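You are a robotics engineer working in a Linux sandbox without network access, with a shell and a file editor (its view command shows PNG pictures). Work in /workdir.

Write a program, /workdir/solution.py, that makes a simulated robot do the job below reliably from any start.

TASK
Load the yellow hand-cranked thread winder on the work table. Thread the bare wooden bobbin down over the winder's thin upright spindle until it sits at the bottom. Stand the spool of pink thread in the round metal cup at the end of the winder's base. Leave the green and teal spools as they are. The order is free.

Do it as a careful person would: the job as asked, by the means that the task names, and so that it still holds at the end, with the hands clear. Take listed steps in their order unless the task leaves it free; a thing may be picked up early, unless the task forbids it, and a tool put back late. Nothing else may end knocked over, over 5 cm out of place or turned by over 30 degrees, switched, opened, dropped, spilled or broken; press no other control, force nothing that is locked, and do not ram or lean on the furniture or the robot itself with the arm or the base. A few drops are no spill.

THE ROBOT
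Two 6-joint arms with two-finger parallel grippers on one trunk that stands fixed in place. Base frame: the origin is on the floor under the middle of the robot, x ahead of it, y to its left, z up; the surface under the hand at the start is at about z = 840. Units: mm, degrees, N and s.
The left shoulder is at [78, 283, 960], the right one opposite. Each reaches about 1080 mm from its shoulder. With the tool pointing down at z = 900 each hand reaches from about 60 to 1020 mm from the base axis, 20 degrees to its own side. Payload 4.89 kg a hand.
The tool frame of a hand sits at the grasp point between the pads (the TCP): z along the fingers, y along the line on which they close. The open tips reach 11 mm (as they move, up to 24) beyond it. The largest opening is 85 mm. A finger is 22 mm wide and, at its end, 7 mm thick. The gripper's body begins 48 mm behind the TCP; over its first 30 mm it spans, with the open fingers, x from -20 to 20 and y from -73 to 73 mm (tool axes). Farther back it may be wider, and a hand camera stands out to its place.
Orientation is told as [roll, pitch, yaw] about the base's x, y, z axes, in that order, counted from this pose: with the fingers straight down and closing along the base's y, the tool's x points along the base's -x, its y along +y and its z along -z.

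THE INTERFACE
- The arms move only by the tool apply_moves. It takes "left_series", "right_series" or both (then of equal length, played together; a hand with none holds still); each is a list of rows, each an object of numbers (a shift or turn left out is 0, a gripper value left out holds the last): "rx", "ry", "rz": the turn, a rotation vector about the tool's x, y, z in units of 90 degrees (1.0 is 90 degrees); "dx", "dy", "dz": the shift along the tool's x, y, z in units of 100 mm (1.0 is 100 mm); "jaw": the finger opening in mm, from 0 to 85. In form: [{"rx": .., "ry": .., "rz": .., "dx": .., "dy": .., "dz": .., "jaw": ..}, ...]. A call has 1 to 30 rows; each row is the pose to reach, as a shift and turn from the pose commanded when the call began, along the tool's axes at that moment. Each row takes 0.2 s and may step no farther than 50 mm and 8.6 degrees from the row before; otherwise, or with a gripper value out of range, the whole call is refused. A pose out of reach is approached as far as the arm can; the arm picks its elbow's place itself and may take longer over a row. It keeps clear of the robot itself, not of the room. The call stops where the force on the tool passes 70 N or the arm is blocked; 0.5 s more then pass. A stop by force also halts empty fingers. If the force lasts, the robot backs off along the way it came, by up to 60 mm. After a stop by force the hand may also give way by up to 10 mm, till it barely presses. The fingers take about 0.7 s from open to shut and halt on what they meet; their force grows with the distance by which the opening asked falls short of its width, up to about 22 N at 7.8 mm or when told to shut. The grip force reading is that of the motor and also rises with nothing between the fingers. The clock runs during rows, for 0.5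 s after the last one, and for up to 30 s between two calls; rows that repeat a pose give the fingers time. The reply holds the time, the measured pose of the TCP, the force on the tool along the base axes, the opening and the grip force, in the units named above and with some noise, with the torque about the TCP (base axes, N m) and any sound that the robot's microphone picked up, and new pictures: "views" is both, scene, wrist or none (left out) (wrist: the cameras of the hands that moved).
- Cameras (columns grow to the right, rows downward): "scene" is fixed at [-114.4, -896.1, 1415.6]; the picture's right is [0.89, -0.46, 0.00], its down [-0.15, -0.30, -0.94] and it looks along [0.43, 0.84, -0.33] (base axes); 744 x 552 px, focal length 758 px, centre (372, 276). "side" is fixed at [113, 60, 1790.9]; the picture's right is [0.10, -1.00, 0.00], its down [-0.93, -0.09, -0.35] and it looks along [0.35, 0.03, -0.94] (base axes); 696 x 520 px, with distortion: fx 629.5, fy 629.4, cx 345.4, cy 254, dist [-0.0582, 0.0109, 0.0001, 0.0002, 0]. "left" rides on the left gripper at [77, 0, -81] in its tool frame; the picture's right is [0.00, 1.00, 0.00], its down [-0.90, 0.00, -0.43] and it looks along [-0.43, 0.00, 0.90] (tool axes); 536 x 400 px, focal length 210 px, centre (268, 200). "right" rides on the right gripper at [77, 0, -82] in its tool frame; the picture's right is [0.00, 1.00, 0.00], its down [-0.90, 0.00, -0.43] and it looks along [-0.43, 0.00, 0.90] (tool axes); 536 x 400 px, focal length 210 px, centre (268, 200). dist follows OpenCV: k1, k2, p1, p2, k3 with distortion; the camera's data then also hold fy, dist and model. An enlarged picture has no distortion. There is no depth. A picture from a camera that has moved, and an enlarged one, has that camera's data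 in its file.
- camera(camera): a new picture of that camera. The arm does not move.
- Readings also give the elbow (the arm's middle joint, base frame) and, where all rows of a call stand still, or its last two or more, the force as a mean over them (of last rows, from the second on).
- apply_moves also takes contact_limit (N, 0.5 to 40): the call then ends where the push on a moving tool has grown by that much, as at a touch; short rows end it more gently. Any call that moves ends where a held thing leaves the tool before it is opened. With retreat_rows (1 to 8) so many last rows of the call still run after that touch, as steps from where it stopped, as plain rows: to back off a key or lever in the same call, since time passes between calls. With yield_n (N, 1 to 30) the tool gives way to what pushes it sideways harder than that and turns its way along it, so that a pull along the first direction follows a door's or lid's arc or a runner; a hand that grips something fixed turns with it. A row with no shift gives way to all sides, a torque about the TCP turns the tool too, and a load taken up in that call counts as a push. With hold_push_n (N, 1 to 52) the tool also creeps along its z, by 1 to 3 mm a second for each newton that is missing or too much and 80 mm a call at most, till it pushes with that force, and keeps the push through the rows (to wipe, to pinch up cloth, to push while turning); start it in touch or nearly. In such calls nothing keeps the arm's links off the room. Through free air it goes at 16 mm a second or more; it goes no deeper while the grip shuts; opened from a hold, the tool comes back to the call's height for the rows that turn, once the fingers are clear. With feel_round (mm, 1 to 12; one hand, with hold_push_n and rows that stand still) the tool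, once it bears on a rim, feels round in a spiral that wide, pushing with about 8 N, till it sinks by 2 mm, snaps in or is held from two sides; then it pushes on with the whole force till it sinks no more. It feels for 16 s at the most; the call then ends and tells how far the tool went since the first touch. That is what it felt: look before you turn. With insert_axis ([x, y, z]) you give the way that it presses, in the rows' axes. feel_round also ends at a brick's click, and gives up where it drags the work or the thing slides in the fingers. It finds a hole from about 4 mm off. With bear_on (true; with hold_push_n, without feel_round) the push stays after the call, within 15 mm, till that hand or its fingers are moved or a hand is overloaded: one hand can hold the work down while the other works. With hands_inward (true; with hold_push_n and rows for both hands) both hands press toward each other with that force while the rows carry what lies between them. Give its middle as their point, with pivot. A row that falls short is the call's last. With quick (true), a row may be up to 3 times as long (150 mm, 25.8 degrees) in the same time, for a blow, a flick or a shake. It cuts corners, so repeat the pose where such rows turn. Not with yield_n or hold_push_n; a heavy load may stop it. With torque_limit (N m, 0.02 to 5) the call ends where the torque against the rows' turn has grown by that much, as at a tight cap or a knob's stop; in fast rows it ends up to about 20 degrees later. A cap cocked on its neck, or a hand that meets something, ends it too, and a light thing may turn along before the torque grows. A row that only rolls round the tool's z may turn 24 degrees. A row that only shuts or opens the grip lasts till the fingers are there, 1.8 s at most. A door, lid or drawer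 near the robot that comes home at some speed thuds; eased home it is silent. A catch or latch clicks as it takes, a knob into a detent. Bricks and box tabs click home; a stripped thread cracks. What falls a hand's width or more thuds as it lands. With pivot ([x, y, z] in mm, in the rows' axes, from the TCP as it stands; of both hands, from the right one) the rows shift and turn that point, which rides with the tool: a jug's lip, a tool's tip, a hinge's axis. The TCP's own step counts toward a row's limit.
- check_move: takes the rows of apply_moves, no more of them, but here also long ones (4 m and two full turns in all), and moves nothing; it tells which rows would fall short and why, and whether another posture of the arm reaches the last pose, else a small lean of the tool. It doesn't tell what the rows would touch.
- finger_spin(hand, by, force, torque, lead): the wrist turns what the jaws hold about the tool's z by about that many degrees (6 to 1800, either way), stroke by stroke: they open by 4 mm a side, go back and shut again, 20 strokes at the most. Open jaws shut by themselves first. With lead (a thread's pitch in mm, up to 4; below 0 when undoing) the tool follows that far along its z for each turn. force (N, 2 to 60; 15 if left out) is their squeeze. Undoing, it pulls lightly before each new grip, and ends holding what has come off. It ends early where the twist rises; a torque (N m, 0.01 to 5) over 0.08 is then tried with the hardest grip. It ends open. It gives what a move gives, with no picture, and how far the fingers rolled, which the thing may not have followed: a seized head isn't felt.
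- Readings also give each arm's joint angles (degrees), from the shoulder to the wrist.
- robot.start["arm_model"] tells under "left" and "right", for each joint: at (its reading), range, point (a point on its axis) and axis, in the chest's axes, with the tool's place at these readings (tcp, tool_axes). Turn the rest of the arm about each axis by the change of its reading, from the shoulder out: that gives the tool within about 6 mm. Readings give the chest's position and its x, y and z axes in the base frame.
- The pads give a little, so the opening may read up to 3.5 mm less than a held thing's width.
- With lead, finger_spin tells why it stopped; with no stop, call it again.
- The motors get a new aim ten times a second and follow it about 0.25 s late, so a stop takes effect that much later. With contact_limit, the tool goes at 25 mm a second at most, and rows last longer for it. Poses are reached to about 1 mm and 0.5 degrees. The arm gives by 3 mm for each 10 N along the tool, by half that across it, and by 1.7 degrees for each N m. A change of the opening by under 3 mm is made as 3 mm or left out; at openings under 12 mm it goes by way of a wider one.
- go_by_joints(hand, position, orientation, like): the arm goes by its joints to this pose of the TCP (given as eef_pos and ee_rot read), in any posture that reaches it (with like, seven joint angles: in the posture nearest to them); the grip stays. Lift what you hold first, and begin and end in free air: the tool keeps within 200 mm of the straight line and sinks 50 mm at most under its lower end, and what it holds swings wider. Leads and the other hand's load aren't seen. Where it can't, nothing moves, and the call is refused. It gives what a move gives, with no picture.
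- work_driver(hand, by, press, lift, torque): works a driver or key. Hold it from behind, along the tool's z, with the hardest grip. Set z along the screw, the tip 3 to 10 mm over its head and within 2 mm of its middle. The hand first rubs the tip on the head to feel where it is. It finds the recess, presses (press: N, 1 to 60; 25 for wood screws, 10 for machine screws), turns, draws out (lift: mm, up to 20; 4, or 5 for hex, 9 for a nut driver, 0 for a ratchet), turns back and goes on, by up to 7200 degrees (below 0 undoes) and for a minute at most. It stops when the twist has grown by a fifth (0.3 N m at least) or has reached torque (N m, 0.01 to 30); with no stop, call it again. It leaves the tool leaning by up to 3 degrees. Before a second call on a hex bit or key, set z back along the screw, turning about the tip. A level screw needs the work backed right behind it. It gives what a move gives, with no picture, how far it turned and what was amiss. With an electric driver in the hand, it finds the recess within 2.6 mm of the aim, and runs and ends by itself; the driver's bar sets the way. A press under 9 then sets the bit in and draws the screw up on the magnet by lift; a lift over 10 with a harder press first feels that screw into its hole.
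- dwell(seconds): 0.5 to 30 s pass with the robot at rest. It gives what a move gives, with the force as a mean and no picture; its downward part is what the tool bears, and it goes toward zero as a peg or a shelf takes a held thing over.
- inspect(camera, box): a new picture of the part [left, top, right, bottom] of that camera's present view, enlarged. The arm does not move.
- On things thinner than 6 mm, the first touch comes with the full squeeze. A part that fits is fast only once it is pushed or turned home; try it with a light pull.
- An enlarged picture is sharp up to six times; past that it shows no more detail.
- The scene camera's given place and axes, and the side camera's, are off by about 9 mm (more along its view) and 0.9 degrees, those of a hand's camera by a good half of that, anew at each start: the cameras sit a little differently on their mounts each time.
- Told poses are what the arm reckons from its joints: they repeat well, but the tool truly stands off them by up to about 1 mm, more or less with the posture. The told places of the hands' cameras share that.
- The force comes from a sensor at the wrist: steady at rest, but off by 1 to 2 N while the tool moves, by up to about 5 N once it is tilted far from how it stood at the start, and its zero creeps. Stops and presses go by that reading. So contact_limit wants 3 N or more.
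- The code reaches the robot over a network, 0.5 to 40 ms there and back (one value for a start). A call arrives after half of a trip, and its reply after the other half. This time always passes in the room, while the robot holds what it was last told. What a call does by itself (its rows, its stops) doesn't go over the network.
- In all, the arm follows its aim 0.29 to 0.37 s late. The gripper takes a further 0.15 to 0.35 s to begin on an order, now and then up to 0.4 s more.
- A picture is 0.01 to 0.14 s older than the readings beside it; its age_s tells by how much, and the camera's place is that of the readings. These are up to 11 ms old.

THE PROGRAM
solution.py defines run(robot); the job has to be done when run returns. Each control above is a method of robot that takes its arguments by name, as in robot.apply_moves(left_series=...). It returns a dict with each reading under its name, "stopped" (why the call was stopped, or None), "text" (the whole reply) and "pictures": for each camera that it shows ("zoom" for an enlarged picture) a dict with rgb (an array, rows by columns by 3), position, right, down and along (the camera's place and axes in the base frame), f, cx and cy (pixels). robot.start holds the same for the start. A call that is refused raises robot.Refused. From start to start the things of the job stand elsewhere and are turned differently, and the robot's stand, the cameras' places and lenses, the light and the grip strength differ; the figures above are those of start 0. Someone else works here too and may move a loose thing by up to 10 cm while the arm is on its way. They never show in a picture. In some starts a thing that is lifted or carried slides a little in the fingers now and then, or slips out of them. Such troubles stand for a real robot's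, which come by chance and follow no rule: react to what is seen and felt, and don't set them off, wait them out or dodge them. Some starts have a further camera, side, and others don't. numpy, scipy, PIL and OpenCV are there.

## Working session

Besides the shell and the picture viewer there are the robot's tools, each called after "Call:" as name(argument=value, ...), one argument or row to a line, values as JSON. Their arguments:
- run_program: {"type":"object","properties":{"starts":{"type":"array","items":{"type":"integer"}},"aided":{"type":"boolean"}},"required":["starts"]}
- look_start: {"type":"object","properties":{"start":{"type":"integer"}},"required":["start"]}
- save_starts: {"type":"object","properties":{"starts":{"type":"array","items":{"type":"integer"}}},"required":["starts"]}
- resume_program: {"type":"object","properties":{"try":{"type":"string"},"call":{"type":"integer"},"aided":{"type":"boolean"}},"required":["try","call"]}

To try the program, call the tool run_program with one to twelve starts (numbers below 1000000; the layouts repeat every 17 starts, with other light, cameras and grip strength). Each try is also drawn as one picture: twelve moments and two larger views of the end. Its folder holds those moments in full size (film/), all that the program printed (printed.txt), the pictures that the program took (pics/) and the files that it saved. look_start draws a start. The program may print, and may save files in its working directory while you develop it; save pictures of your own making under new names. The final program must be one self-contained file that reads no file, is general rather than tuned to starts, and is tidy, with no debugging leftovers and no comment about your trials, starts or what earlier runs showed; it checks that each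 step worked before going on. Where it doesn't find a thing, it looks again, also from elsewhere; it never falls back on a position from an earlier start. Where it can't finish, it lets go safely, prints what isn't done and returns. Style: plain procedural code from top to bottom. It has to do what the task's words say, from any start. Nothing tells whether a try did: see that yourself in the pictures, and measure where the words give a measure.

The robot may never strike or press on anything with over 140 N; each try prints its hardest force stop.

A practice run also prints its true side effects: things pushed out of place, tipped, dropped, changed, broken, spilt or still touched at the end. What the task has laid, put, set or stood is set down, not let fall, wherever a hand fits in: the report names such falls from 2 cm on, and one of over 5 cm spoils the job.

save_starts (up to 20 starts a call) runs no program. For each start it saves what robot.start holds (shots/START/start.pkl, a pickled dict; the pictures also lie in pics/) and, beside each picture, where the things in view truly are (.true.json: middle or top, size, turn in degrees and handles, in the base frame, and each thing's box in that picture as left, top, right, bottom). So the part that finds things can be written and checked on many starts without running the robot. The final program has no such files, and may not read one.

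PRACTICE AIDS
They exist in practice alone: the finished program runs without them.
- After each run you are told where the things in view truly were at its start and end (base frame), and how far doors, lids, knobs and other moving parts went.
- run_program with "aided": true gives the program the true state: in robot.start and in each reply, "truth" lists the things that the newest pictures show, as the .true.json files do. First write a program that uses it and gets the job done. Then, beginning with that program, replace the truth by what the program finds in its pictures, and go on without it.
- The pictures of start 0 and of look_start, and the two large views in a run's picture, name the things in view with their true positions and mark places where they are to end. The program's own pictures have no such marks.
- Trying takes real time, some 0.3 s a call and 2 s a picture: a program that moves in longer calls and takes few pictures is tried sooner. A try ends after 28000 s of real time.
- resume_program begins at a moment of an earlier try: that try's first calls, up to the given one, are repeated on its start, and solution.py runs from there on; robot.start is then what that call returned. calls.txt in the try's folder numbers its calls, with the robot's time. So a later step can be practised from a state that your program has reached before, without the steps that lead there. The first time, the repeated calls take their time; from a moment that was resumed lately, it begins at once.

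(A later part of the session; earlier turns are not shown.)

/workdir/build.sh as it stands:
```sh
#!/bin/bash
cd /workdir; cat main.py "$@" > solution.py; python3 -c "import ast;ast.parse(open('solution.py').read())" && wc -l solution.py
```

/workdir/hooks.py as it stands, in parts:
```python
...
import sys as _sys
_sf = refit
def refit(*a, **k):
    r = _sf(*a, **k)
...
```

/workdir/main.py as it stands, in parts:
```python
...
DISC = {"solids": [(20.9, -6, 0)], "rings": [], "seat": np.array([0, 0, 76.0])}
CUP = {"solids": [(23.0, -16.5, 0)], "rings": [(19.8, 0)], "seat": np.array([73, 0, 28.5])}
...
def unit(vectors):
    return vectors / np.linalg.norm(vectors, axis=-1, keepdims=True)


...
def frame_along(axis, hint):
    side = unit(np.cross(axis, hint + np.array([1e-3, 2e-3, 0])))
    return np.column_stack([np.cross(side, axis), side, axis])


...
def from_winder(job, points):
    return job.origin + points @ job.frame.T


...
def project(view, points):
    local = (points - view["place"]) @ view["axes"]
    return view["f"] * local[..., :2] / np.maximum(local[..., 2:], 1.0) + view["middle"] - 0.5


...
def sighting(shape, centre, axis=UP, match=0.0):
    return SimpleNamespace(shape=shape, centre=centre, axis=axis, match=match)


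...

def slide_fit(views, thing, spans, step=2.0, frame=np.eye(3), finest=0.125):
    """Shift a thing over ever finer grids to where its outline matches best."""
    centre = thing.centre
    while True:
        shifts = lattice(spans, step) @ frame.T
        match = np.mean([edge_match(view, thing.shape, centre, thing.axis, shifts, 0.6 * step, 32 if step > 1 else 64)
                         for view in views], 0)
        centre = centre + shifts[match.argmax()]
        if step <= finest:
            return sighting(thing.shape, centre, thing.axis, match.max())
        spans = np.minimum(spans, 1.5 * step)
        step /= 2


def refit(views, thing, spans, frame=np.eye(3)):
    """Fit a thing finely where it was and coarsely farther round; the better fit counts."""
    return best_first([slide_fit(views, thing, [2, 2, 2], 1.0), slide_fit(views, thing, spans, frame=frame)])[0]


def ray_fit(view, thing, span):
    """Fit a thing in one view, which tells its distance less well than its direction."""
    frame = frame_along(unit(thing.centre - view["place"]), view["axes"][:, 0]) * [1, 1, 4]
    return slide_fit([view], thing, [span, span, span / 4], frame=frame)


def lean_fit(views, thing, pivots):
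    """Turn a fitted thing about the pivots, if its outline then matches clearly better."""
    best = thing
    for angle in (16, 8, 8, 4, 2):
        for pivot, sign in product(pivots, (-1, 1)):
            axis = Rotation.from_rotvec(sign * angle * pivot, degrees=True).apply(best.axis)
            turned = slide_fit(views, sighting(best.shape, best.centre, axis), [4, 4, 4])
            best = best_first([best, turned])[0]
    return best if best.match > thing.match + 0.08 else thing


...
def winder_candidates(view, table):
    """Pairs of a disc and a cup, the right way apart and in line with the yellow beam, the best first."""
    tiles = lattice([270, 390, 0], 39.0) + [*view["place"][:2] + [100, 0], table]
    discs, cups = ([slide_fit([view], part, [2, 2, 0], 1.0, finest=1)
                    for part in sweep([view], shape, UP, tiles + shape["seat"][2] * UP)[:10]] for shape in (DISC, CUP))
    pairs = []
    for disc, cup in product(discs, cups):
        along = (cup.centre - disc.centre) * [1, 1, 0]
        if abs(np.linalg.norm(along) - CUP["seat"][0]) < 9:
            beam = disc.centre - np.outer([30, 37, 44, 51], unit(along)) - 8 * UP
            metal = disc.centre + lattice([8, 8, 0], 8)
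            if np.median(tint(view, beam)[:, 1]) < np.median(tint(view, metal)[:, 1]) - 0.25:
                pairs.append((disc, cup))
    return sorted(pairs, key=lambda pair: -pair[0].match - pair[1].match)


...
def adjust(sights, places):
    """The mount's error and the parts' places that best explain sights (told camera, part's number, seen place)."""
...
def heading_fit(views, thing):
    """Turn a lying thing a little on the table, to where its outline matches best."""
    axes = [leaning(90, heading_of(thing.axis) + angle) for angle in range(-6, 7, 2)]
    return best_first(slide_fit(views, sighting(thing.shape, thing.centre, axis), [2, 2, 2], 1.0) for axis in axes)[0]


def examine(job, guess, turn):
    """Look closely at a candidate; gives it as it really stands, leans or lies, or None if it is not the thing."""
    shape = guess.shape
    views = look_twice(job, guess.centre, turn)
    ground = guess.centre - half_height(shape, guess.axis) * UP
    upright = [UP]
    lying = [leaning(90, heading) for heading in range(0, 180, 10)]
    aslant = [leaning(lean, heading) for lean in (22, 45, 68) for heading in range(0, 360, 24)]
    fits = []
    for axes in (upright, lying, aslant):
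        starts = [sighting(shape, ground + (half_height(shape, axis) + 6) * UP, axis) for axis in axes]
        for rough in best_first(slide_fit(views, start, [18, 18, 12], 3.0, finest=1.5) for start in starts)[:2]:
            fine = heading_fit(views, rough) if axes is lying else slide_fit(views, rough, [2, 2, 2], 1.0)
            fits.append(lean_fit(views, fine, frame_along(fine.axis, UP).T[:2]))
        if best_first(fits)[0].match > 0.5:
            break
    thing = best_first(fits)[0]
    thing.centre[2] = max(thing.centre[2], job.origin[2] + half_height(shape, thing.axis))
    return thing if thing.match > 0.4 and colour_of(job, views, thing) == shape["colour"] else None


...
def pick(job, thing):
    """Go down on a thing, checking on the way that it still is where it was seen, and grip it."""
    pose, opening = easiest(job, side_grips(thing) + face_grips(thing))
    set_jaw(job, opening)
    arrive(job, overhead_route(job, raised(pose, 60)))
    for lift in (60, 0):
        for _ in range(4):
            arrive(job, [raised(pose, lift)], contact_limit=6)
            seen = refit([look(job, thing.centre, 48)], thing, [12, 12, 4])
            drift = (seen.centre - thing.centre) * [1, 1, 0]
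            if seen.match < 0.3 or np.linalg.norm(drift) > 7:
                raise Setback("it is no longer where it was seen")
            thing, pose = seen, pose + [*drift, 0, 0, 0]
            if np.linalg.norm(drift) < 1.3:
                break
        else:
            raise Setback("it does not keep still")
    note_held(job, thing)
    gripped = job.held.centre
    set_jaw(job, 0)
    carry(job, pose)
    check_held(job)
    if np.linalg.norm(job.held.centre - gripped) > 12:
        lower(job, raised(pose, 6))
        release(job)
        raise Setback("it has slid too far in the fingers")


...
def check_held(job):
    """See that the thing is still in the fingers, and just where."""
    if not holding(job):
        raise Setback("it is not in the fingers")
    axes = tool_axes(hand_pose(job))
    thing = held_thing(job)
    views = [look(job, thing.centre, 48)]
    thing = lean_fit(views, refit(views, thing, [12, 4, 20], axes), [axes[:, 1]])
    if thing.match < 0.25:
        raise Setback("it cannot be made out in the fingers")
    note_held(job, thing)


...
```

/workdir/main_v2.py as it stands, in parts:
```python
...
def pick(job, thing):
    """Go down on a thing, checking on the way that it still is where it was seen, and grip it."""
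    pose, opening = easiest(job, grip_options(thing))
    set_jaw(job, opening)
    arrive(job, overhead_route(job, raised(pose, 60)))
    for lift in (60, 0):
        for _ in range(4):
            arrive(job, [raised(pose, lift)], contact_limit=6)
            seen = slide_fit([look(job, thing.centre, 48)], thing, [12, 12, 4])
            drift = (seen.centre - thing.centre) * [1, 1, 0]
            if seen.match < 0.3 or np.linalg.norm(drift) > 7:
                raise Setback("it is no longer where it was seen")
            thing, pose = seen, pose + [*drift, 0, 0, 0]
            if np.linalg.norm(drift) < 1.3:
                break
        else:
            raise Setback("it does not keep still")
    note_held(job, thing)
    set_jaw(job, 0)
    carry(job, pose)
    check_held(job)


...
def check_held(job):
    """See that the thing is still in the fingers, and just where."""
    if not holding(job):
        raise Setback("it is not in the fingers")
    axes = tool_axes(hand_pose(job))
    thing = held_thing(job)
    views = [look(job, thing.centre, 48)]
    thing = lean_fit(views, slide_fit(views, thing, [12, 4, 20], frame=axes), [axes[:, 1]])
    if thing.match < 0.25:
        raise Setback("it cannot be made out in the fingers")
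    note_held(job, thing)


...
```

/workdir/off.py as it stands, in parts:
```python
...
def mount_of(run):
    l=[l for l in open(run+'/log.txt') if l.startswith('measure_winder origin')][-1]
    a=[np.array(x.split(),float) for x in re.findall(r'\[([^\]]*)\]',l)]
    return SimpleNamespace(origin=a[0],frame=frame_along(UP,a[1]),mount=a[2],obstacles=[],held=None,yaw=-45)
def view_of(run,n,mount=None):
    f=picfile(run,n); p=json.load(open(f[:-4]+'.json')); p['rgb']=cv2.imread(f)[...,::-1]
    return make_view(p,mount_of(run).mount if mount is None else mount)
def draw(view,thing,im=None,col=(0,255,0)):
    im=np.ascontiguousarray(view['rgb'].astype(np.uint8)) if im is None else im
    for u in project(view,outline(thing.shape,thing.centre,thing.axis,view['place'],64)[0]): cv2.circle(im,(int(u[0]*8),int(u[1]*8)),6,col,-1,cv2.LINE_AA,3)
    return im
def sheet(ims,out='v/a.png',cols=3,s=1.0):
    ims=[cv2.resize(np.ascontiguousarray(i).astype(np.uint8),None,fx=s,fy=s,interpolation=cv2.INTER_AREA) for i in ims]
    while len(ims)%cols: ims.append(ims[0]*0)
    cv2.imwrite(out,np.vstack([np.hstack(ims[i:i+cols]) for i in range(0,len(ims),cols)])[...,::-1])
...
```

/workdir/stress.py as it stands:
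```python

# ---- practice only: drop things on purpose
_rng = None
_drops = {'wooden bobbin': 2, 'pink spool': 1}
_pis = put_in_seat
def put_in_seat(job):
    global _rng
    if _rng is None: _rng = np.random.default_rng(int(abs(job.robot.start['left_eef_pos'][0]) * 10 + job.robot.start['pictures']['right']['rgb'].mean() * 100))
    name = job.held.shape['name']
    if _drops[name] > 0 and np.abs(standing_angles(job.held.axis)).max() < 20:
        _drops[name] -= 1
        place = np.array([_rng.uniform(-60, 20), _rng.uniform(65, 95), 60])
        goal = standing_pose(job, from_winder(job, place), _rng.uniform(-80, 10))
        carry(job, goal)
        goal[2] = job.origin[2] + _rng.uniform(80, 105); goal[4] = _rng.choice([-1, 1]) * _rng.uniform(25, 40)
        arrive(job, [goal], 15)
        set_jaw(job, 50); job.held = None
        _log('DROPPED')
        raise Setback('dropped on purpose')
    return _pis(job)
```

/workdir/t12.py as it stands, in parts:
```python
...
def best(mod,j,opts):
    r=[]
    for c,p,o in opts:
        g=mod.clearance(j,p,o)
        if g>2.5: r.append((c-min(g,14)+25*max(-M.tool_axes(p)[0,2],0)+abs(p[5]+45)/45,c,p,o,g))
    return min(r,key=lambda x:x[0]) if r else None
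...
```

```bash
cd /workdir && ./build.sh && grep -m1 measure_winder runs/013_start70021/log.txt; tail -n 82 runs/013_start70021/log.txt | head -62 | grep -v "fit in" | sed "s/('wooden[^)]*), //; s/stopped in row/STOP/" | cut -c1-170
```

```text
856 solution.py
measure_winder origin [524.4   42.42 839.49] u [-0.68  0.74  0.  ] mount [ 0.49  1.12 11.98 -0.02  0.39 -0.51] (1.1s)
scan [<pink spool [ 639.9  -246.08  864.49] ax [0. 0. 1.] m 0.51 green>, <pink spool [ 500.4  -149.58  864.49] ax [0. 0. 1.] m 0.50 pink>, <pink spool [250.4   71.42 864.
scan [<wooden bobbin [ 288.4  -159.58  859.49] ax [0. 0. 1.] m 0.17 wood>, <wooden bobbin [585.9  -13.58 859.49] ax [0. 0. 1.] m 0.16 wood>, <wooden bobbin [612.4  -33.08
  #85 t 127.0 [473.0, -177.7, 1039.5] [-0.1, -0.2, 45.0] F [-0.4, 0.1, 0.1] w 85.3 0.0  
  #86 pic 34 [('thread', [499.0, -149.0, 865.0], 0, 110.0)]
  #87 t 130.9 [472.0, -121.0, 1039.3] [-0.2, 0.0, -44.8] F [-0.8, -0.1, -0.1] w 85.3 0.0  
  #88 pic 35 [('thread', [499.0, -149.0, 865.0], 0, 110.0)]
examine <pink spool [ 500.4  -149.58  864.49] ax [0. 0. 1.] m 0.50 pink> -> <pink spool [ 500.52 -148.96  864.49] ax [0. 0. 1.] m 0.68 > (0.8s)
find obst [[-290.0, 111.0, 50.0], [-0.0, -0.0, 116.0]] spots 223 wood [ 0.2  -0.29] (2.0s)
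is_seated False (0.0s)
easiest [ 500.52 -148.96  882.49    0.      0.    -45.  ] open 60 gap 19.8 (0.2s)
  #90 t 133.3 [471.9, -121.0, 1039.3] [-0.2, 0.0, -44.8] F [-0.7, 0.1, -0.2] w 60.3 0.1  
  #91 t 135.4 [500.7, -149.0, 942.5] [0.3, 0.1, -45.2] F [-0.6, 0.4, 0.4] w 60.3 0.1  
  #92 t 136.5 [500.9, -149.0, 942.5] [-0.1, -0.2, -45.2] F [-0.6, 0.2, 0.2] w 60.3 0.1  
  #93 pic 36 [('thread', [499.0, -149.0, 865.0], 0, 110.0)]
  #94 t 139.9 [500.5, -149.3, 882.6] [0.2, 0.1, -44.7] F [-0.8, 0.4, 0.1] w 60.3 0.1  
  #95 pic 37 [('thread', [499.0, -149.0, 865.0], 0, 110.0)]
  #96 t 141.8 [500.5, -149.3, 882.6] [0.2, 0.1, -44.7] F [-0.7, 0.5, 0.2] w 31.6 39.2  
  #97 t 143.5 [500.7, -149.8, 899.4] [-0.1, -0.2, -45.2] F [-0.8, 0.1, -0.5] w 31.6 39.6  
  #98 pic 38 [('thread', [500.0, -149.0, 882.0], 0, 109.0)]
check_held <pink spool [-0.78  0.45 18.74] ax [ 0.  0. -1.] m 0.00 > abs [ 501.59 -150.1   880.66] (0.3s)
pick ok (0.7s)
  #99 t 147.9 [400.4, 28.4, 899.8] [0.2, 0.2, -47.3] F [-0.7, 0.0, -0.3] w 31.6 39.9  
  #100 pic 39 [('thread', [400.0, 29.0, 882.0], 0, 107.0)]
check_held <pink spool [-0.59  0.62 18.36] ax [ 0.  0. -1.] m 0.00 > abs [401.26  28.48 881.44] (0.3s)
  #101 t 151.1 [473.8, 96.4, 929.0] [0.2, 0.2, -47.3] F [-0.8, -0.3, -0.6] w 31.6 39.2  
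  #102 pic 40 [('thread', [473.0, 97.0, 911.0], 0, 107.0)]
check_held <pink spool [-0.42  0.44 18.61] ax [ 0.  0. -1.] m 0.00 > abs [474.41  96.48 910.39] (0.3s)
  #103 t 152.9 [474.7, 96.1, 928.9] [0.2, 0.2, -47.3] F [-0.8, -0.1, -0.3] w 31.6 39.5  
  #104 t 154.6 [474.7, 95.8, 910.5] [0.3, 0.2, -47.3] F [-0.6, 0.1, 0.9] w 31.6 39.5 STOP 4 (right hand): the force on the tool changed by as muc 
lower 11.4 (0.0s)
  #105 t 156.3 [473.6, 96.2, 928.9] [-0.2, -0.1, -47.3] F [-0.5, 0.3, -0.7] w 31.6 39.4  
  #106 pic 41 [('thread', [473.0, 97.0, 912.0], 0, 107.0)]
check_held <pink spool [-0.8   0.57 18.11] ax [ 0.  0. -1.] m 0.00 > abs [474.53  95.93 910.79] (0.3s)
  #107 t 158.1 [474.7, 95.8, 929.0] [0.3, 0.2, -47.3] F [-0.5, 0.4, -0.4] w 31.6 39.2  
  #108 t 159.8 [473.9, 96.4, 910.4] [0.3, 0.2, -47.3] F [-0.6, 0.3, 0.8] w 31.6 39.1 STOP 4 (right hand): the force on the tool changed by as muc 
lower 11.8 (0.0s)
  #109 t 161.5 [473.7, 96.3, 928.6] [0.3, 0.2, -47.3] F [-0.9, -0.1, -0.6] w 31.6 39.4  
  #110 pic 42 [('thread', [473.0, 97.0, 911.0], 0, 106.0)]
check_held <pink spool [-0.55  0.57 18.49] ax [ 0.  0. -1.] m 0.00 > abs [474.51  96.39 910.11] (0.3s)
  #111 t 163.3 [472.4, 98.8, 928.2] [-0.2, -0.1, -47.8] F [-1.0, 0.1, -0.3] w 31.6 39.8  
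  #112 t 165.0 [472.2, 98.4, 910.2] [0.5, -0.2, -47.3] F [-0.7, 0.2, 0.9] w 31.6 39.4 STOP 4 (right hand): the force on the tool changed by as muc 
lower 11.2 (0.0s)
  #113 t 166.7 [471.8, 98.8, 929.2] [0.3, 0.2, -47.3] F [-0.5, 0.2, -0.7] w 31.6 39.5  
  #114 pic 43 [('thread', [471.0, 99.0, 912.0], 1, 106.0)]
check_held <pink spool [-0.92  0.19 18.24] ax [ 0.  0. -1.] m 0.00 > abs [472.59  98.36 910.96] (0.3s)
  #115 t 168.5 [469.7, 95.7, 928.3] [0.3, 0.2, -47.3] F [-0.7, 0.6, -0.3] w 31.6 39.7  
  #116 t 170.2 [470.9, 95.9, 909.9] [0.3, 0.2, -47.3] F [-0.8, 0.0, 0.5] w 31.6 39.1 STOP 4 (right hand): the force on the tool changed by as muc 
lower 11.2 (0.0s)
  #117 t 171.9 [470.5, 95.7, 928.8] [-0.1, -0.1, -47.2] F [-0.9, 0.1, -0.7] w 31.6 38.9  
  #118 pic 44 [('thread', [470.0, 96.0, 912.0], 1, 106.0)]
    lean <pink spool [471.39  95.86 910.56] ax [ 0.03 -0.02  1.  ] m 0.58 >
check_held <pink spool [-0.46  0.79 18.24] ax [-0.03  0.   -1.  ] m 0.00 > abs [471.39  95.86 910.56] (0.3s)
  #119 t 173.7 [472.0, 93.2, 928.9] [0.3, -1.6, -47.8] F [-0.8, -0.2, -0.6] w 31.6 39.8  
```

```bash
cd /workdir && cat > t13.py <<'EOF'
import sys
from off import *
run=sys.argv[1]; J=mount_of(run)
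true=np.array([[523,42.5,916.],[471.6,94.2,868.5]])
ims=[]
est=np.array([from_winder(J,DISC['seat']),from_winder(J,CUP['seat'])])
print(est)
for n in range(3,10):
    v=view_of(run,n); im=None
    for k,s in enumerate((DISC,CUP)):
        p=ray_fit(v,sighting(s,est[k]),14)
        q=slide_fit([v],sighting(s,est[k]),[6,6,0],1.0)
        print(n,k,p.centre-est[k],f'{p.match:.2f}','| level',q.centre-est[k],f'{q.match:.2f}')
        im=draw(v,p,im)
    c=project(v,est[1]).astype(int); r=110
    pad=np.pad(im,((r,r),(r,r),(0,0))); raw=np.pad(v['rgb'],((r,r),(r,r),(0,0)))
    ims+= [raw[c[1]:c[1]+2*r,c[0]:c[0]+2*r],pad[c[1]:c[1]+2*r,c[0]:c[0]+2*r]]
sheet(ims,cols=4,s=1.4)
EOF
python3 t13.py runs/013_start70021
```

```text
[[524.4   42.42 915.49]
 [475.12  96.27 867.99]]
3 0 [-0.42 -0.05  0.92] 0.89 | level [-0.12 -0.12  0.  ] 0.87
3 1 [-3.19 -2.8   1.37] 0.84 | level [-3.   -2.75  0.  ] 0.82
4 0 [0.49 0.2  1.08] 1.08 | level [0.62 0.25 0.  ] 1.05
4 1 [ 1.52 -1.65  1.56] 0.45 | level [-2.   -2.62  0.  ] 0.81
5 0 [ 0.64  0.22 -0.78] 0.89 | level [ 0.38 -0.12  0.  ] 0.89
5 1 [-2.34 -2.85 -0.77] 0.82 | level [-2.5  -3.25  0.  ] 0.82
6 0 [-0.12  0.01 -0.03] 0.83 | level [-0.12  0.    0.  ] 0.83
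6 1 [-2.74 -2.81 -0.15] 0.85 | level [-2.75 -2.88  0.  ] 0.85
7 0 [-0.18  0.26  0.42] 0.90 | level [-0.12  0.12  0.  ] 0.89
7 1 [2.97 0.78 3.18] 0.47 | level [-2.62 -2.25  0.  ] 0.78
8 0 [-0.39 -0.13  0.48] 0.92 | level [-0.12 -0.5   0.  ] 0.92
8 1 [-3.32 -2.7   0.37] 0.59 | level [-3.25 -2.75  0.  ] 0.58
9 0 [-0.07  0.21  0.45] 0.89 | level [0. 0. 0.] 0.89
9 1 [2.67 2.21 2.5 ] 0.47 | level [-2.62 -2.25  0.  ] 0.68
```

View /workdir/v/a.png

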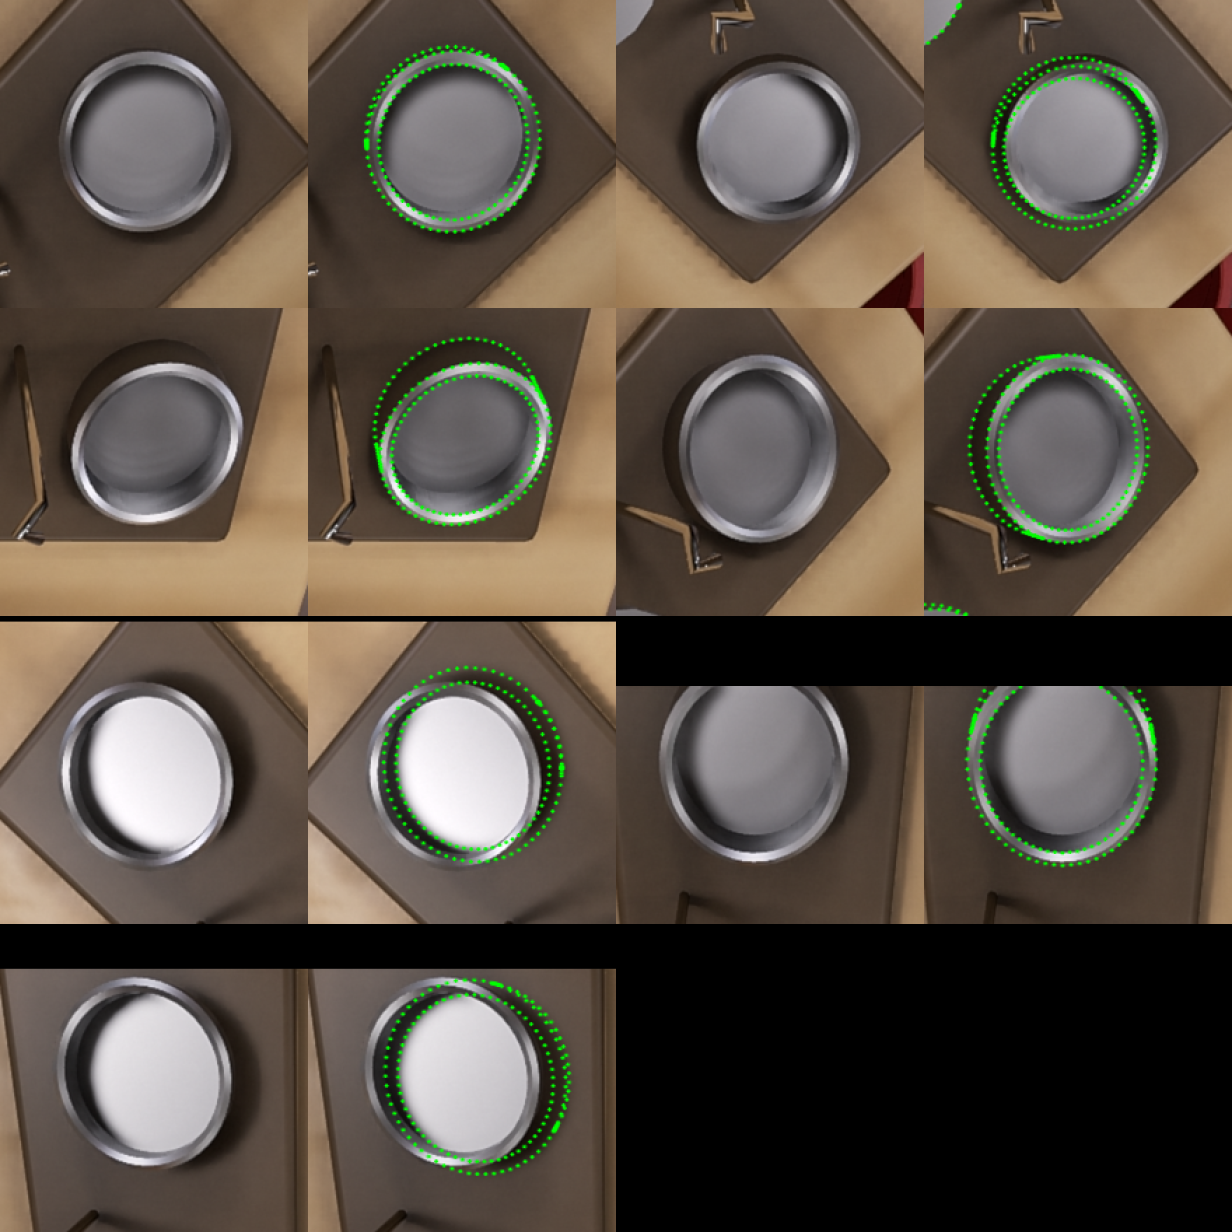

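```bash
cd /workdir && cat > t14.py <<'EOF'
import sys,time
from off import *
from multiprocessing import Pool
SP={0:(523,113),1:(488,78),2:(453,113),3:(453,113),4:(488,78),5:(488,78),6:(523,113),7:(488,148),8:(523,113),9:(523,42),10:(488,78),11:(488,78),12:(488,148),13:(488,78),14:(488,78),15:(523,42),16:(523,113)}
def rf(view,thing,span,step):
    frame = frame_along(unit(thing.centre - view["place"]), view["axes"][:, 0]) * [1, 1, 4]
    return slide_fit([view], thing, [span, span, span / 4], step, frame=frame)
def one(run):
    s=int(run.split('start')[1])%17
    t=np.array([[*SP[s],916.],[SP[s][0]-51.6,SP[s][1]+51.6,868.5]])
    out=run[5:]
    for step in (2.0,1.0):
        t0=time.process_time()
        mount=np.zeros(6)
        parts=winder_candidates(view_of(run,1,mount),840)[0]
        places=np.array([rf(view_of(run,2,mount),p,8,step).centre for p in parts]); sights=[]; ms=[]
        for n in range(3,10):
            v=view_of(run,n,mount)
            for k,sh in enumerate((DISC,CUP)):
                p=rf(v,sighting(sh,places[k]),14,step); ms.append(p.match)
                if p.match>0.45: sights.append((v['told'],k,(p.centre-v['place'])@v['axes']))
            mount,places=adjust(sights,places)
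        e=places-t; ms=np.array(ms).reshape(-1,2)
        out+=f" | d {np.hypot(*e[0,:2]):.1f} c {np.hypot(*e[1,:2]):.1f} rel {np.hypot(*(e[1]-e[0])[:2]):.1f} z {e[0,2]:+.1f} min {ms[:,0].min():.2f} {ms[:,1].min():.2f} {time.process_time()-t0:.0f}s"
    return out
if __name__=='__main__':
    cv2.setNumThreads(1)
    runs=sorted(glob.glob('runs/01[0123]_start*'))
    with Pool(4) as p:
        for o in p.map(one,runs): print(o)
EOF
nproc; time OMP_NUM_THREADS=1 python3 t14.py
```

```text
2
010_start15 | d 0.5 c 0.5 rel 0.5 z +0.5 min 0.78 0.64 1s | d 0.5 c 0.5 rel 0.5 z +0.5 min 0.78 0.64 2s
010_start16 | d 1.3 c 1.6 rel 0.9 z -0.5 min 0.85 0.46 1s | d 1.2 c 1.4 rel 0.3 z -0.2 min 0.85 0.67 2s
010_start21 | d 0.3 c 0.9 rel 0.8 z -0.4 min 0.83 0.42 1s | d 0.4 c 0.3 rel 0.2 z -0.6 min 0.85 0.74 2s
010_start29 | d 1.3 c 1.5 rel 0.6 z +0.5 min 0.75 0.45 1s | d 1.2 c 1.3 rel 0.3 z +0.7 min 0.76 0.66 2s
011_start100 | d 1.1 c 1.2 rel 0.4 z +0.4 min 0.85 0.46 1s | d 1.1 c 1.2 rel 0.1 z +0.3 min 0.86 0.77 2s
011_start101 | d 0.7 c 0.7 rel 0.1 z -0.2 min 0.85 0.53 1s | d 0.7 c 0.7 rel 0.1 z -0.2 min 0.85 0.53 2s
011_start102 | d 0.9 c 1.8 rel 1.5 z +0.6 min 0.77 0.45 1s | d 0.8 c 1.3 rel 0.6 z +0.6 min 0.77 0.59 2s
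011_start103 | d 1.6 c 2.1 rel 0.5 z +0.3 min 0.84 0.44 1s | d 1.6 c 1.8 rel 0.2 z +0.5 min 0.88 0.80 2s
011_start104 | d 2.1 c 1.8 rel 0.7 z +0.6 min 0.81 0.45 1s | d 1.9 c 1.9 rel 0.1 z +0.3 min 0.83 0.80 2s
011_start105 | d 1.6 c 1.5 rel 0.1 z +0.5 min 0.83 0.45 1s | d 1.6 c 1.6 rel 0.3 z +0.5 min 0.83 0.60 2s
011_start106 | d 1.1 c 1.6 rel 1.0 z +0.4 min 0.80 0.46 1s | d 0.9 c 1.1 rel 0.3 z +0.3 min 0.86 0.77 2s
011_start107 | d 1.1 c 1.0 rel 0.4 z +0.3 min 0.78 0.45 1s | d 1.1 c 1.2 rel 0.2 z +0.1 min 0.82 0.67 2s
011_start108 | d 1.0 c 1.2 rel 0.5 z +0.4 min 0.84 0.46 1s | d 1.1 c 1.2 rel 0.1 z +0.2 min 0.84 0.76 2s
011_start109 | d 0.5 c 4.7 rel 4.6 z +0.2 min 0.74 0.45 1s | d 0.6 c 0.4 rel 0.2 z +0.2 min 0.77 0.66 2s
011_start110 | d 2.2 c 2.4 rel 0.2 z -0.4 min 0.82 0.59 1s | d 2.2 c 2.2 rel 0.0 z -0.5 min 0.82 0.59 2s
011_start111 | d 0.2 c 0.1 rel 0.1 z +0.1 min 0.75 0.63 1s | d 0.2 c 0.1 rel 0.1 z +0.1 min 0.75 0.63 2s
012_start112 | d 0.5 c 0.4 rel 0.3 z +0.4 min 0.82 0.56 1s | d 0.5 c 0.4 rel 0.1 z +0.3 min 0.82 0.77 2s
012_start113 | d 0.5 c 0.2 rel 0.4 z +1.0 min 0.75 0.53 1s | d 0.4 c 0.2 rel 0.3 z +0.8 min 0.75 0.64 2s
012_start114 | d 0.6 c 0.8 rel 0.2 z -0.4 min 0.75 0.48 1s | d 0.6 c 0.6 rel 0.1 z -0.2 min 0.75 0.64 2s
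012_start115 | d 0.4 c 1.4 rel 0.9 z +0.4 min 0.86 0.45 1s | d 0.5 c 0.7 rel 0.2 z +0.4 min 0.87 0.62 2s
012_start116 | d 0.9 c 1.6 rel 1.0 z +0.6 min 0.82 0.49 1s | d 1.0 c 0.9 rel 0.0 z +0.2 min 0.87 0.75 2s
012_start123456 | d 1.3 c 1.3 rel 0.2 z +0.4 min 0.77 0.45 1s | d 1.4 c 1.2 rel 0.3 z +0.5 min 0.77 0.67 2s
012_start314159 | d 0.5 c 0.4 rel 0.2 z +0.2 min 0.78 0.64 1s | d 0.5 c 0.4 rel 0.2 z +0.2 min 0.78 0.64 2s
012_start5003 | d 0.9 c 1.2 rel 0.4 z +0.5 min 0.75 0.53 1s | d 0.8 c 1.1 rel 0.3 z +0.4 min 0.75 0.70 2s
012_start654321 | d 0.8 c 1.0 rel 0.6 z +1.0 min 0.80 0.44 1s | d 0.8 c 0.8 rel 0.3 z +1.0 min 0.80 0.70 2s
012_start70021 | d 1.1 c 4.8 rel 3.8 z +0.6 min 0.82 0.46 1s | d 1.3 c 1.7 rel 0.6 z -0.1 min 0.79 0.51 2s
012_start888888 | d 0.7 c 1.9 rel 1.4 z -1.0 min 0.75 0.41 1s | d 0.8 c 0.7 rel 0.1 z -0.6 min 0.85 0.56 2s
012_start999983 | d 1.4 c 1.6 rel 0.3 z +0.9 min 0.78 0.44 1s | d 1.4 c 1.4 rel 0.0 z +0.9 min 0.80 0.74 2s
013_start109 | d 0.4 c 1.9 rel 1.9 z +0.3 min 0.71 0.46 1s | d 0.6 c 0.5 rel 0.1 z +0.3 min 0.76 0.66 2s
013_start70021 | d 1.5 c 4.3 rel 3.0 z -0.5 min 0.74 0.41 1s | d 1.4 c 1.5 rel 0.4 z +0.5 min 0.75 0.52 2s
real	0m47.912s
user	1m27.075s
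sys	0m5.934s
```

```bash
cd /workdir && cp main.py main_v3.py && python3 - <<'EOF'
s=open('main.py').read()
def rep(a,b,n=1):
    global s
    assert s.count(a)==n,(a,s.count(a))
    s=s.replace(a,b)
old=s[s.index("def refit("):s.index("def ray_fit(")]
rep(old,'')
rep('spans, step=2.0, frame','spans, step=1.0, frame')
rep('seen = refit([look','seen = slide_fit([look')
rep('refit(views, thing, [12, 4, 20], axes)','slide_fit(views, thing, [12, 4, 20], frame=axes)')
rep('sighting(best.shape, best.centre, axis), [4, 4, 4])','sighting(best.shape, best.centre, axis), [4, 4, 4], 2.0)')
rep('[2, 2, 0], 1.0, finest','[2, 2, 0], finest',2)
rep('axis), [2, 2, 2], 1.0) for axis in axes)[0]','axis), [3, 3, 3]) for axis in axes)[0]')
rep('slide_fit(views, rough, [2, 2, 2], 1.0)','slide_fit(views, rough, [5, 5, 5])')
open('main.py','w').write(s)
h=open('hooks.py').read()
h=h.replace('''_sf = refit
def refit(''','''_sf = slide_fit
def slide_fit(''')
open('hooks.py','w').write(h)
EOF
grep -n "slide_fit(" main.py | cut -c1-150; ./build.sh hooks.py stress.py
```

```text
219:def slide_fit(views, thing, spans, step=1.0, frame=np.eye(3), finest=0.125):
236:    return slide_fit([view], thing, [span, span, span / 4], frame=frame)
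245:            turned = slide_fit(views, sighting(best.shape, best.centre, axis), [4, 4, 4], 2.0)
432:    discs, cups = ([slide_fit([view], part, [2, 2, 0], finest=1)
524:            thing = slide_fit(showing, thing, [2, 2, 0], finest=0.5)
544:    return best_first(slide_fit(views, sighting(thing.shape, thing.centre, axis), [3, 3, 3]) for axis in axes)[0]
558:        for rough in best_first(slide_fit(views, start, [18, 18, 12], 3.0, finest=1.5) for start in starts)[:2]:
559:            fine = heading_fit(views, rough) if axes is lying else slide_fit(views, rough, [5, 5, 5])
648:            seen = slide_fit([look(job, thing.centre, 48)], thing, [12, 12, 4])
696:    thing = lean_fit(views, slide_fit(views, thing, [12, 4, 20], frame=axes), [axes[:, 1]])
937 solution.py
```

Call:
run_program(
  starts=[70021,35,40,44],
  aided=true,
)

```text
start 70021: the program ran to its end; ended at 477 s after 279 calls; force stops 0; side effects: none; picture: runs/014_start70021/film.png
truly, at the start (base frame, mm): wooden bobbin middle [344.0, -55.0, 860.0], turned 149.0 degrees; winder spindle top [523.0, 42.0, 916.0], turned -45.0 degrees; thread spool middle [509.0, -98.0, 865.0], turned 105.0 degrees; winder spool cup top [472.0, 94.0, 855.0], turned -45.0 degrees; winder spindle middle [523.0, 42.0, 914.0], turned to -0.0 degrees (shut 0.0, open 360.0); winder crank middle [617.0, -29.0, 950.0], turned to -0.0 degrees (shut 0.0, open 360.0); thread spool middle [638.0, -246.0, 865.0], turned 135.0 degrees; thread spool middle [677.0, -285.0, 865.0], turned 135.0 degrees; presser foot middle [882.0, -198.0, 1060.0], slid to 0.0 (shut 0.0, open 25.0)
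truly, at the end (base frame, mm): 
truly, parts that move: winder spindle turns from 0 (shut) to 360 (open) degrees: -0 at the start, -0.2 to -0 on the way, -0.2 at the end; winder crank turns from 0 (shut) to 360 (open) degrees: -0 at the start, -0.1 to -0 on the way, -0.1 at the end; presser foot slides from 0 (shut) to 25 (open) mm: 0 at the start, 0 to 0 on the way, 0 at the end; work table thread top drawer slides from 0 (shut) to 350 (open) mm: 0 at the start, 0 to 0 on the way, 0 at the end
The wooden bobbin: it is no longer where it was seen
The wooden bobbin: dropped on purpose
The wooden bobbin: it has to be stood up and taken anew
Setting down: stopped in row 5 (right hand): the held thing left the tool; the commanded pose is now the measured one
The wooden bobbin: it has to be stood up and taken anew
The wooden bobbin: dropped on purpose
The pink spool: dropped on purpose
The pink spool: it has to be stood up and taken anew
Setting down: stopped in row 19 (right hand): the held thing left the tool; the commanded pose is now the measured one
The winder is loaded.

start 35: the program ran to its end; ended at 513 s after 277 calls; force stops 0; side effects: winder wheel was changed; picture: runs/014_start35/film.png
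truly, at the start (base frame, mm): wooden bobbin middle [267.0, 13.0, 860.0], turned -43.0 degrees; winder spindle top [488.0, 78.0, 916.0], turned -45.0 degrees; thread spool middle [414.0, -123.0, 865.0], turned -7.0 degrees; winder spool cup top [436.0, 129.0, 855.0], turned -45.0 degrees; winder spindle middle [488.0, 78.0, 914.0], turned to -0.0 degrees (shut 0.0, open 360.0); winder crank middle [582.0, 6.0, 950.0], turned to -0.0 degrees (shut 0.0, open 360.0); spare button middle [700.0, 177.0, 842.0], turned 155.0 degrees; thread spool middle [530.0, -283.0, 865.0], turned 135.0 degrees; button jar lid middle [799.0, 78.0, 919.0], turned -55.0 degrees; spare button middle [757.0, 163.0, 842.0], turned 135.0 degrees; thread spool middle [569.0, -322.0, 865.0], turned 135.0 degrees; button jar middle [799.0, 78.0, 881.0], turned -55.0 degrees; presser foot middle [847.0, -163.0, 1060.0], slid to 0.0 (shut 0.0, open 25.0); needle bar middle [832.0, -178.0, 955.0], slid to 0.0 (shut 0.0, open 22.0)
truly, at the end (base frame, mm): wooden bobbin middle [488.0, 77.0, 936.0], turned 58.0 degrees; winder spindle top [488.0, 78.0, 916.0], turned -45.0 degrees; thread spool middle [435.0, 130.0, 881.0], turned 56.0 degrees; winder spool cup top [436.0, 129.0, 855.0], turned -45.0 degrees; winder spindle middle [488.0, 78.0, 914.0], turned to -38.6 degrees (shut 0.0, open 360.0); winder crank middle [582.0, 6.0, 946.0], turned to -12.9 degrees (shut 0.0, open 360.0); spare button middle [700.0, 177.0, 842.0], turned 155.0 degrees; button jar lid middle [799.0, 78.0, 919.0], turned -55.0 degrees; spare button middle [757.0, 163.0, 842.0], turned 135.0 degrees; button jar middle [799.0, 78.0, 881.0], turned -55.0 degrees; thread spool middle [530.0, -283.0, 865.0], turned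 135.0 degrees
truly, parts that move: winder spindle turns from 0 (shut) to 360 (open) degrees: -0 at the start, -38.6 to -0 on the way, -38.6 at the end; winder crank turns from 0 (shut) to 360 (open) degrees: -0 at the start, -12.9 to -0 on the way, -12.9 at the end; presser foot slides from 0 (shut) to 25 (open) mm: 0 at the start, 0 to 0 on the way, 0 at the end; needle bar slides from 0 (shut) to 22 (open) mm: 0 at the start, 0 to 0 on the way, 0 at the end; work table thread top drawer slides from 0 (shut) to 350 (open) mm: 0 at the start, 0 to 0 on the way, 0 at the end
The wooden bobbin: dropped on purpose
The wooden bobbin: it has to be stood up and taken anew
Setting down: stopped in row 25 (right hand): the held thing left the tool; the commanded pose is now the measured one
The wooden bobbin: it has to be stood up and taken anew
The wooden bobbin: dropped on purpose
The pink spool: dropped on purpose
The pink spool: it has to be stood up and taken anew
The pink spool: it has to be stood up and taken anew
The winder is loaded.

start 40: the program ran to its end; ended at 811 s after 486 calls; force stops 0; side effects: none; picture: runs/014_start40/film.png
truly, at the start (base frame, mm): wooden bobbin middle [442.0, 114.0, 860.0], turned 92.0 degrees; winder spindle top [523.0, 113.0, 916.0], turned -45.0 degrees; thread spool middle [496.0, -110.0, 865.0], turned -8.0 degrees; winder spool cup top [472.0, 165.0, 855.0], turned -45.0 degrees; winder spindle middle [523.0, 113.0, 914.0], turned to -0.0 degrees (shut 0.0, open 360.0); winder crank middle [617.0, 41.0, 950.0], turned to -0.0 degrees (shut 0.0, open 360.0); thread spool middle [559.0, -255.0, 865.0], turned 135.0 degrees; thread spool middle [598.0, -293.0, 865.0], turned 135.0 degrees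; spare button middle [735.0, 212.0, 842.0], turned 155.0 degrees
truly, at the end (base frame, mm): wooden bobbin middle [523.0, 113.0, 936.0], turned -37.0 degrees; winder spindle top [523.0, 113.0, 916.0], turned -45.0 degrees; thread spool middle [565.0, 241.0, 865.0], turned -98.0 degrees; winder spool cup top [472.0, 165.0, 855.0], turned -45.0 degrees; winder spindle middle [523.0, 113.0, 914.0], turned to 0.0 degrees (shut 0.0, open 360.0); winder crank middle [617.0, 41.0, 950.0], turned to 0.0 degrees (shut 0.0, open 360.0); spare button middle [735.0, 212.0, 842.0], turned 155.0 degrees; button jar lid middle [834.0, 113.0, 919.0], turned -55.0 degrees; spare button middle [792.0, 198.0, 842.0], turned 135.0 degrees; button jar middle [834.0, 113.0, 881.0], turned -55.0 degrees; thread spool middle [559.0, -255.0, 865.0], turned 135.0 degrees
truly, parts that move: winder spindle turns from 0 (shut) to 360 (open) degrees: -0 at the start, -0 to 0.1 on the way, 0 at the end; winder crank turns from 0 (shut) to 360 (open) degrees: -0 at the start, -0 to -0 on the way, 0 at the end; presser foot slides from 0 (shut) to 25 (open) mm: 0 at the start, 0 to 0 on the way, 0 at the end; needle bar slides from 0 (shut) to 22 (open) mm: 0 at the start, 0 to 0 on the way, 0 at the end; work table thread top drawer slides from 0 (shut) to 350 (open) mm: 0 at the start, 0 to 0 on the way, 0 at the end
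The wooden bobbin: dropped on purpose
The wooden bobbin: it has to be stood up and taken anew
The wooden bobbin: dropped on purpose
The wooden bobbin: it has to be stood up and taken anew
The pink spool: dropped on purpose
The pink spool: it has to be stood up and taken anew
The pink spool: this grip leaves the fingers no room at the seat
The pink spool: this grip leaves the fingers no room at the seat
The pink spool: this grip leaves the fingers no room at the seat
The pink spool: this grip leaves the fingers no room at the seat
The pink spool: this grip leaves the fingers no room at the seat
The pink spool: this grip leaves the fingers no room at the seat
The pink spool: this grip leaves the fingers no room at the seat
The pink spool: this grip leaves the fingers no room at the seat
The pink spool: this grip leaves the fingers no room at the seat
The pink spool: this grip leaves the fingers no room at the seat
Not done: the pink spool does not stand in the cup.

start 44: the program ran to its end; ended at 936 s after 571 calls; force stops 0; side effects: second spool was pushed out of place; second spool was to be left alone; picture: runs/014_start44/film.png
truly, at the start (base frame, mm): wooden bobbin middle [374.0, 87.0, 860.0], turned 69.0 degrees; winder spindle top [488.0, 78.0, 916.0], turned -45.0 degrees; thread spool middle [494.0, -115.0, 865.0], turned -143.0 degrees; winder spool cup top [436.0, 129.0, 855.0], turned -45.0 degrees; winder spindle middle [488.0, 78.0, 914.0], turned to -0.0 degrees (shut 0.0, open 360.0); winder crank middle [582.0, 6.0, 950.0], turned to -0.0 degrees (shut 0.0, open 360.0); thread spool middle [598.0, -215.0, 865.0], turned 135.0 degrees; thread spool middle [637.0, -254.0, 865.0], turned 135.0 degrees; presser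 foot middle [847.0, -163.0, 1060.0], slid to 0.0 (shut 0.0, open 25.0); spare button middle [700.0, 177.0, 842.0], turned 155.0 degrees; needle bar middle [832.0, -178.0, 955.0], slid to 0.0 (shut 0.0, open 22.0); spare button middle [757.0, 163.0, 842.0], turned 135.0 degrees; button jar lid middle [799.0, 78.0, 919.0], turned -55.0 degrees; button jar middle [799.0, 78.0, 881.0], turned -55.0 degrees
truly, at the end (base frame, mm): wooden bobbin middle [488.0, 78.0, 936.0], turned -126.0 degrees; winder spindle top [488.0, 78.0, 916.0], turned -45.0 degrees; thread spool middle [436.0, 130.0, 881.0], turned 92.0 degrees; winder spool cup top [436.0, 129.0, 855.0], turned -45.0 degrees; winder spindle middle [488.0, 78.0, 914.0], turned to -1.7 degrees (shut 0.0, open 360.0); winder crank middle [582.0, 6.0, 950.0], turned to -0.6 degrees (shut 0.0, open 360.0); thread spool middle [573.0, 162.0, 865.0], turned 135.0 degrees; spare button middle [700.0, 177.0, 842.0], turned 155.0 degrees; button jar lid middle [799.0, 78.0, 919.0], turned -55.0 degrees; spare button middle [757.0, 163.0, 842.0], turned 135.0 degrees; button jar middle [799.0, 78.0, 881.0], turned -55.0 degrees; thread spool middle [637.0, -254.0, 865.0], turned 135.0 degrees
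truly, parts that move: winder spindle turns from 0 (shut) to 360 (open) degrees: -0 at the start, -1.9 to -0 on the way, -1.7 at the end; winder crank turns from 0 (shut) to 360 (open) degrees: -0 at the start, -0.6 to -0 on the way, -0.6 at the end; presser foot slides from 0 (shut) to 25 (open) mm: 0 at the start, 0 to 0 on the way, 0 at the end; needle bar slides from 0 (shut) to 22 (open) mm: 0 at the start, 0 to 0 on the way, 0 at the end; work table thread top drawer slides from 0 (shut) to 350 (open) mm: 0 at the start, 0 to 0 on the way, 0 at the end; sewing machine stitch length dial turns from 0 (shut) to 120 (open) degrees: 0 at the start, 0 to 0 on the way, 0 at the end
The wooden bobbin: dropped on purpose
The wooden bobbin: it has slid too far in the fingers
The wooden bobbin: the hand did not get to its place
Setting down: the hand did not get to its place
The wooden bobbin: it does not go down into its seat
The wooden bobbin: it does not go down into its seat
The wooden bobbin: it does not go down into its seat
The wooden bobbin: it does not go down into its seat
The wooden bobbin: it does not go down into its seat
The wooden bobbin: it has to be stood up and taken anew
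The wooden bobbin: it has to be stood up and taken anew
The pink spool: dropped on purpose
The pink spool: it has to be stood up and taken anew
The winder is loaded.
```

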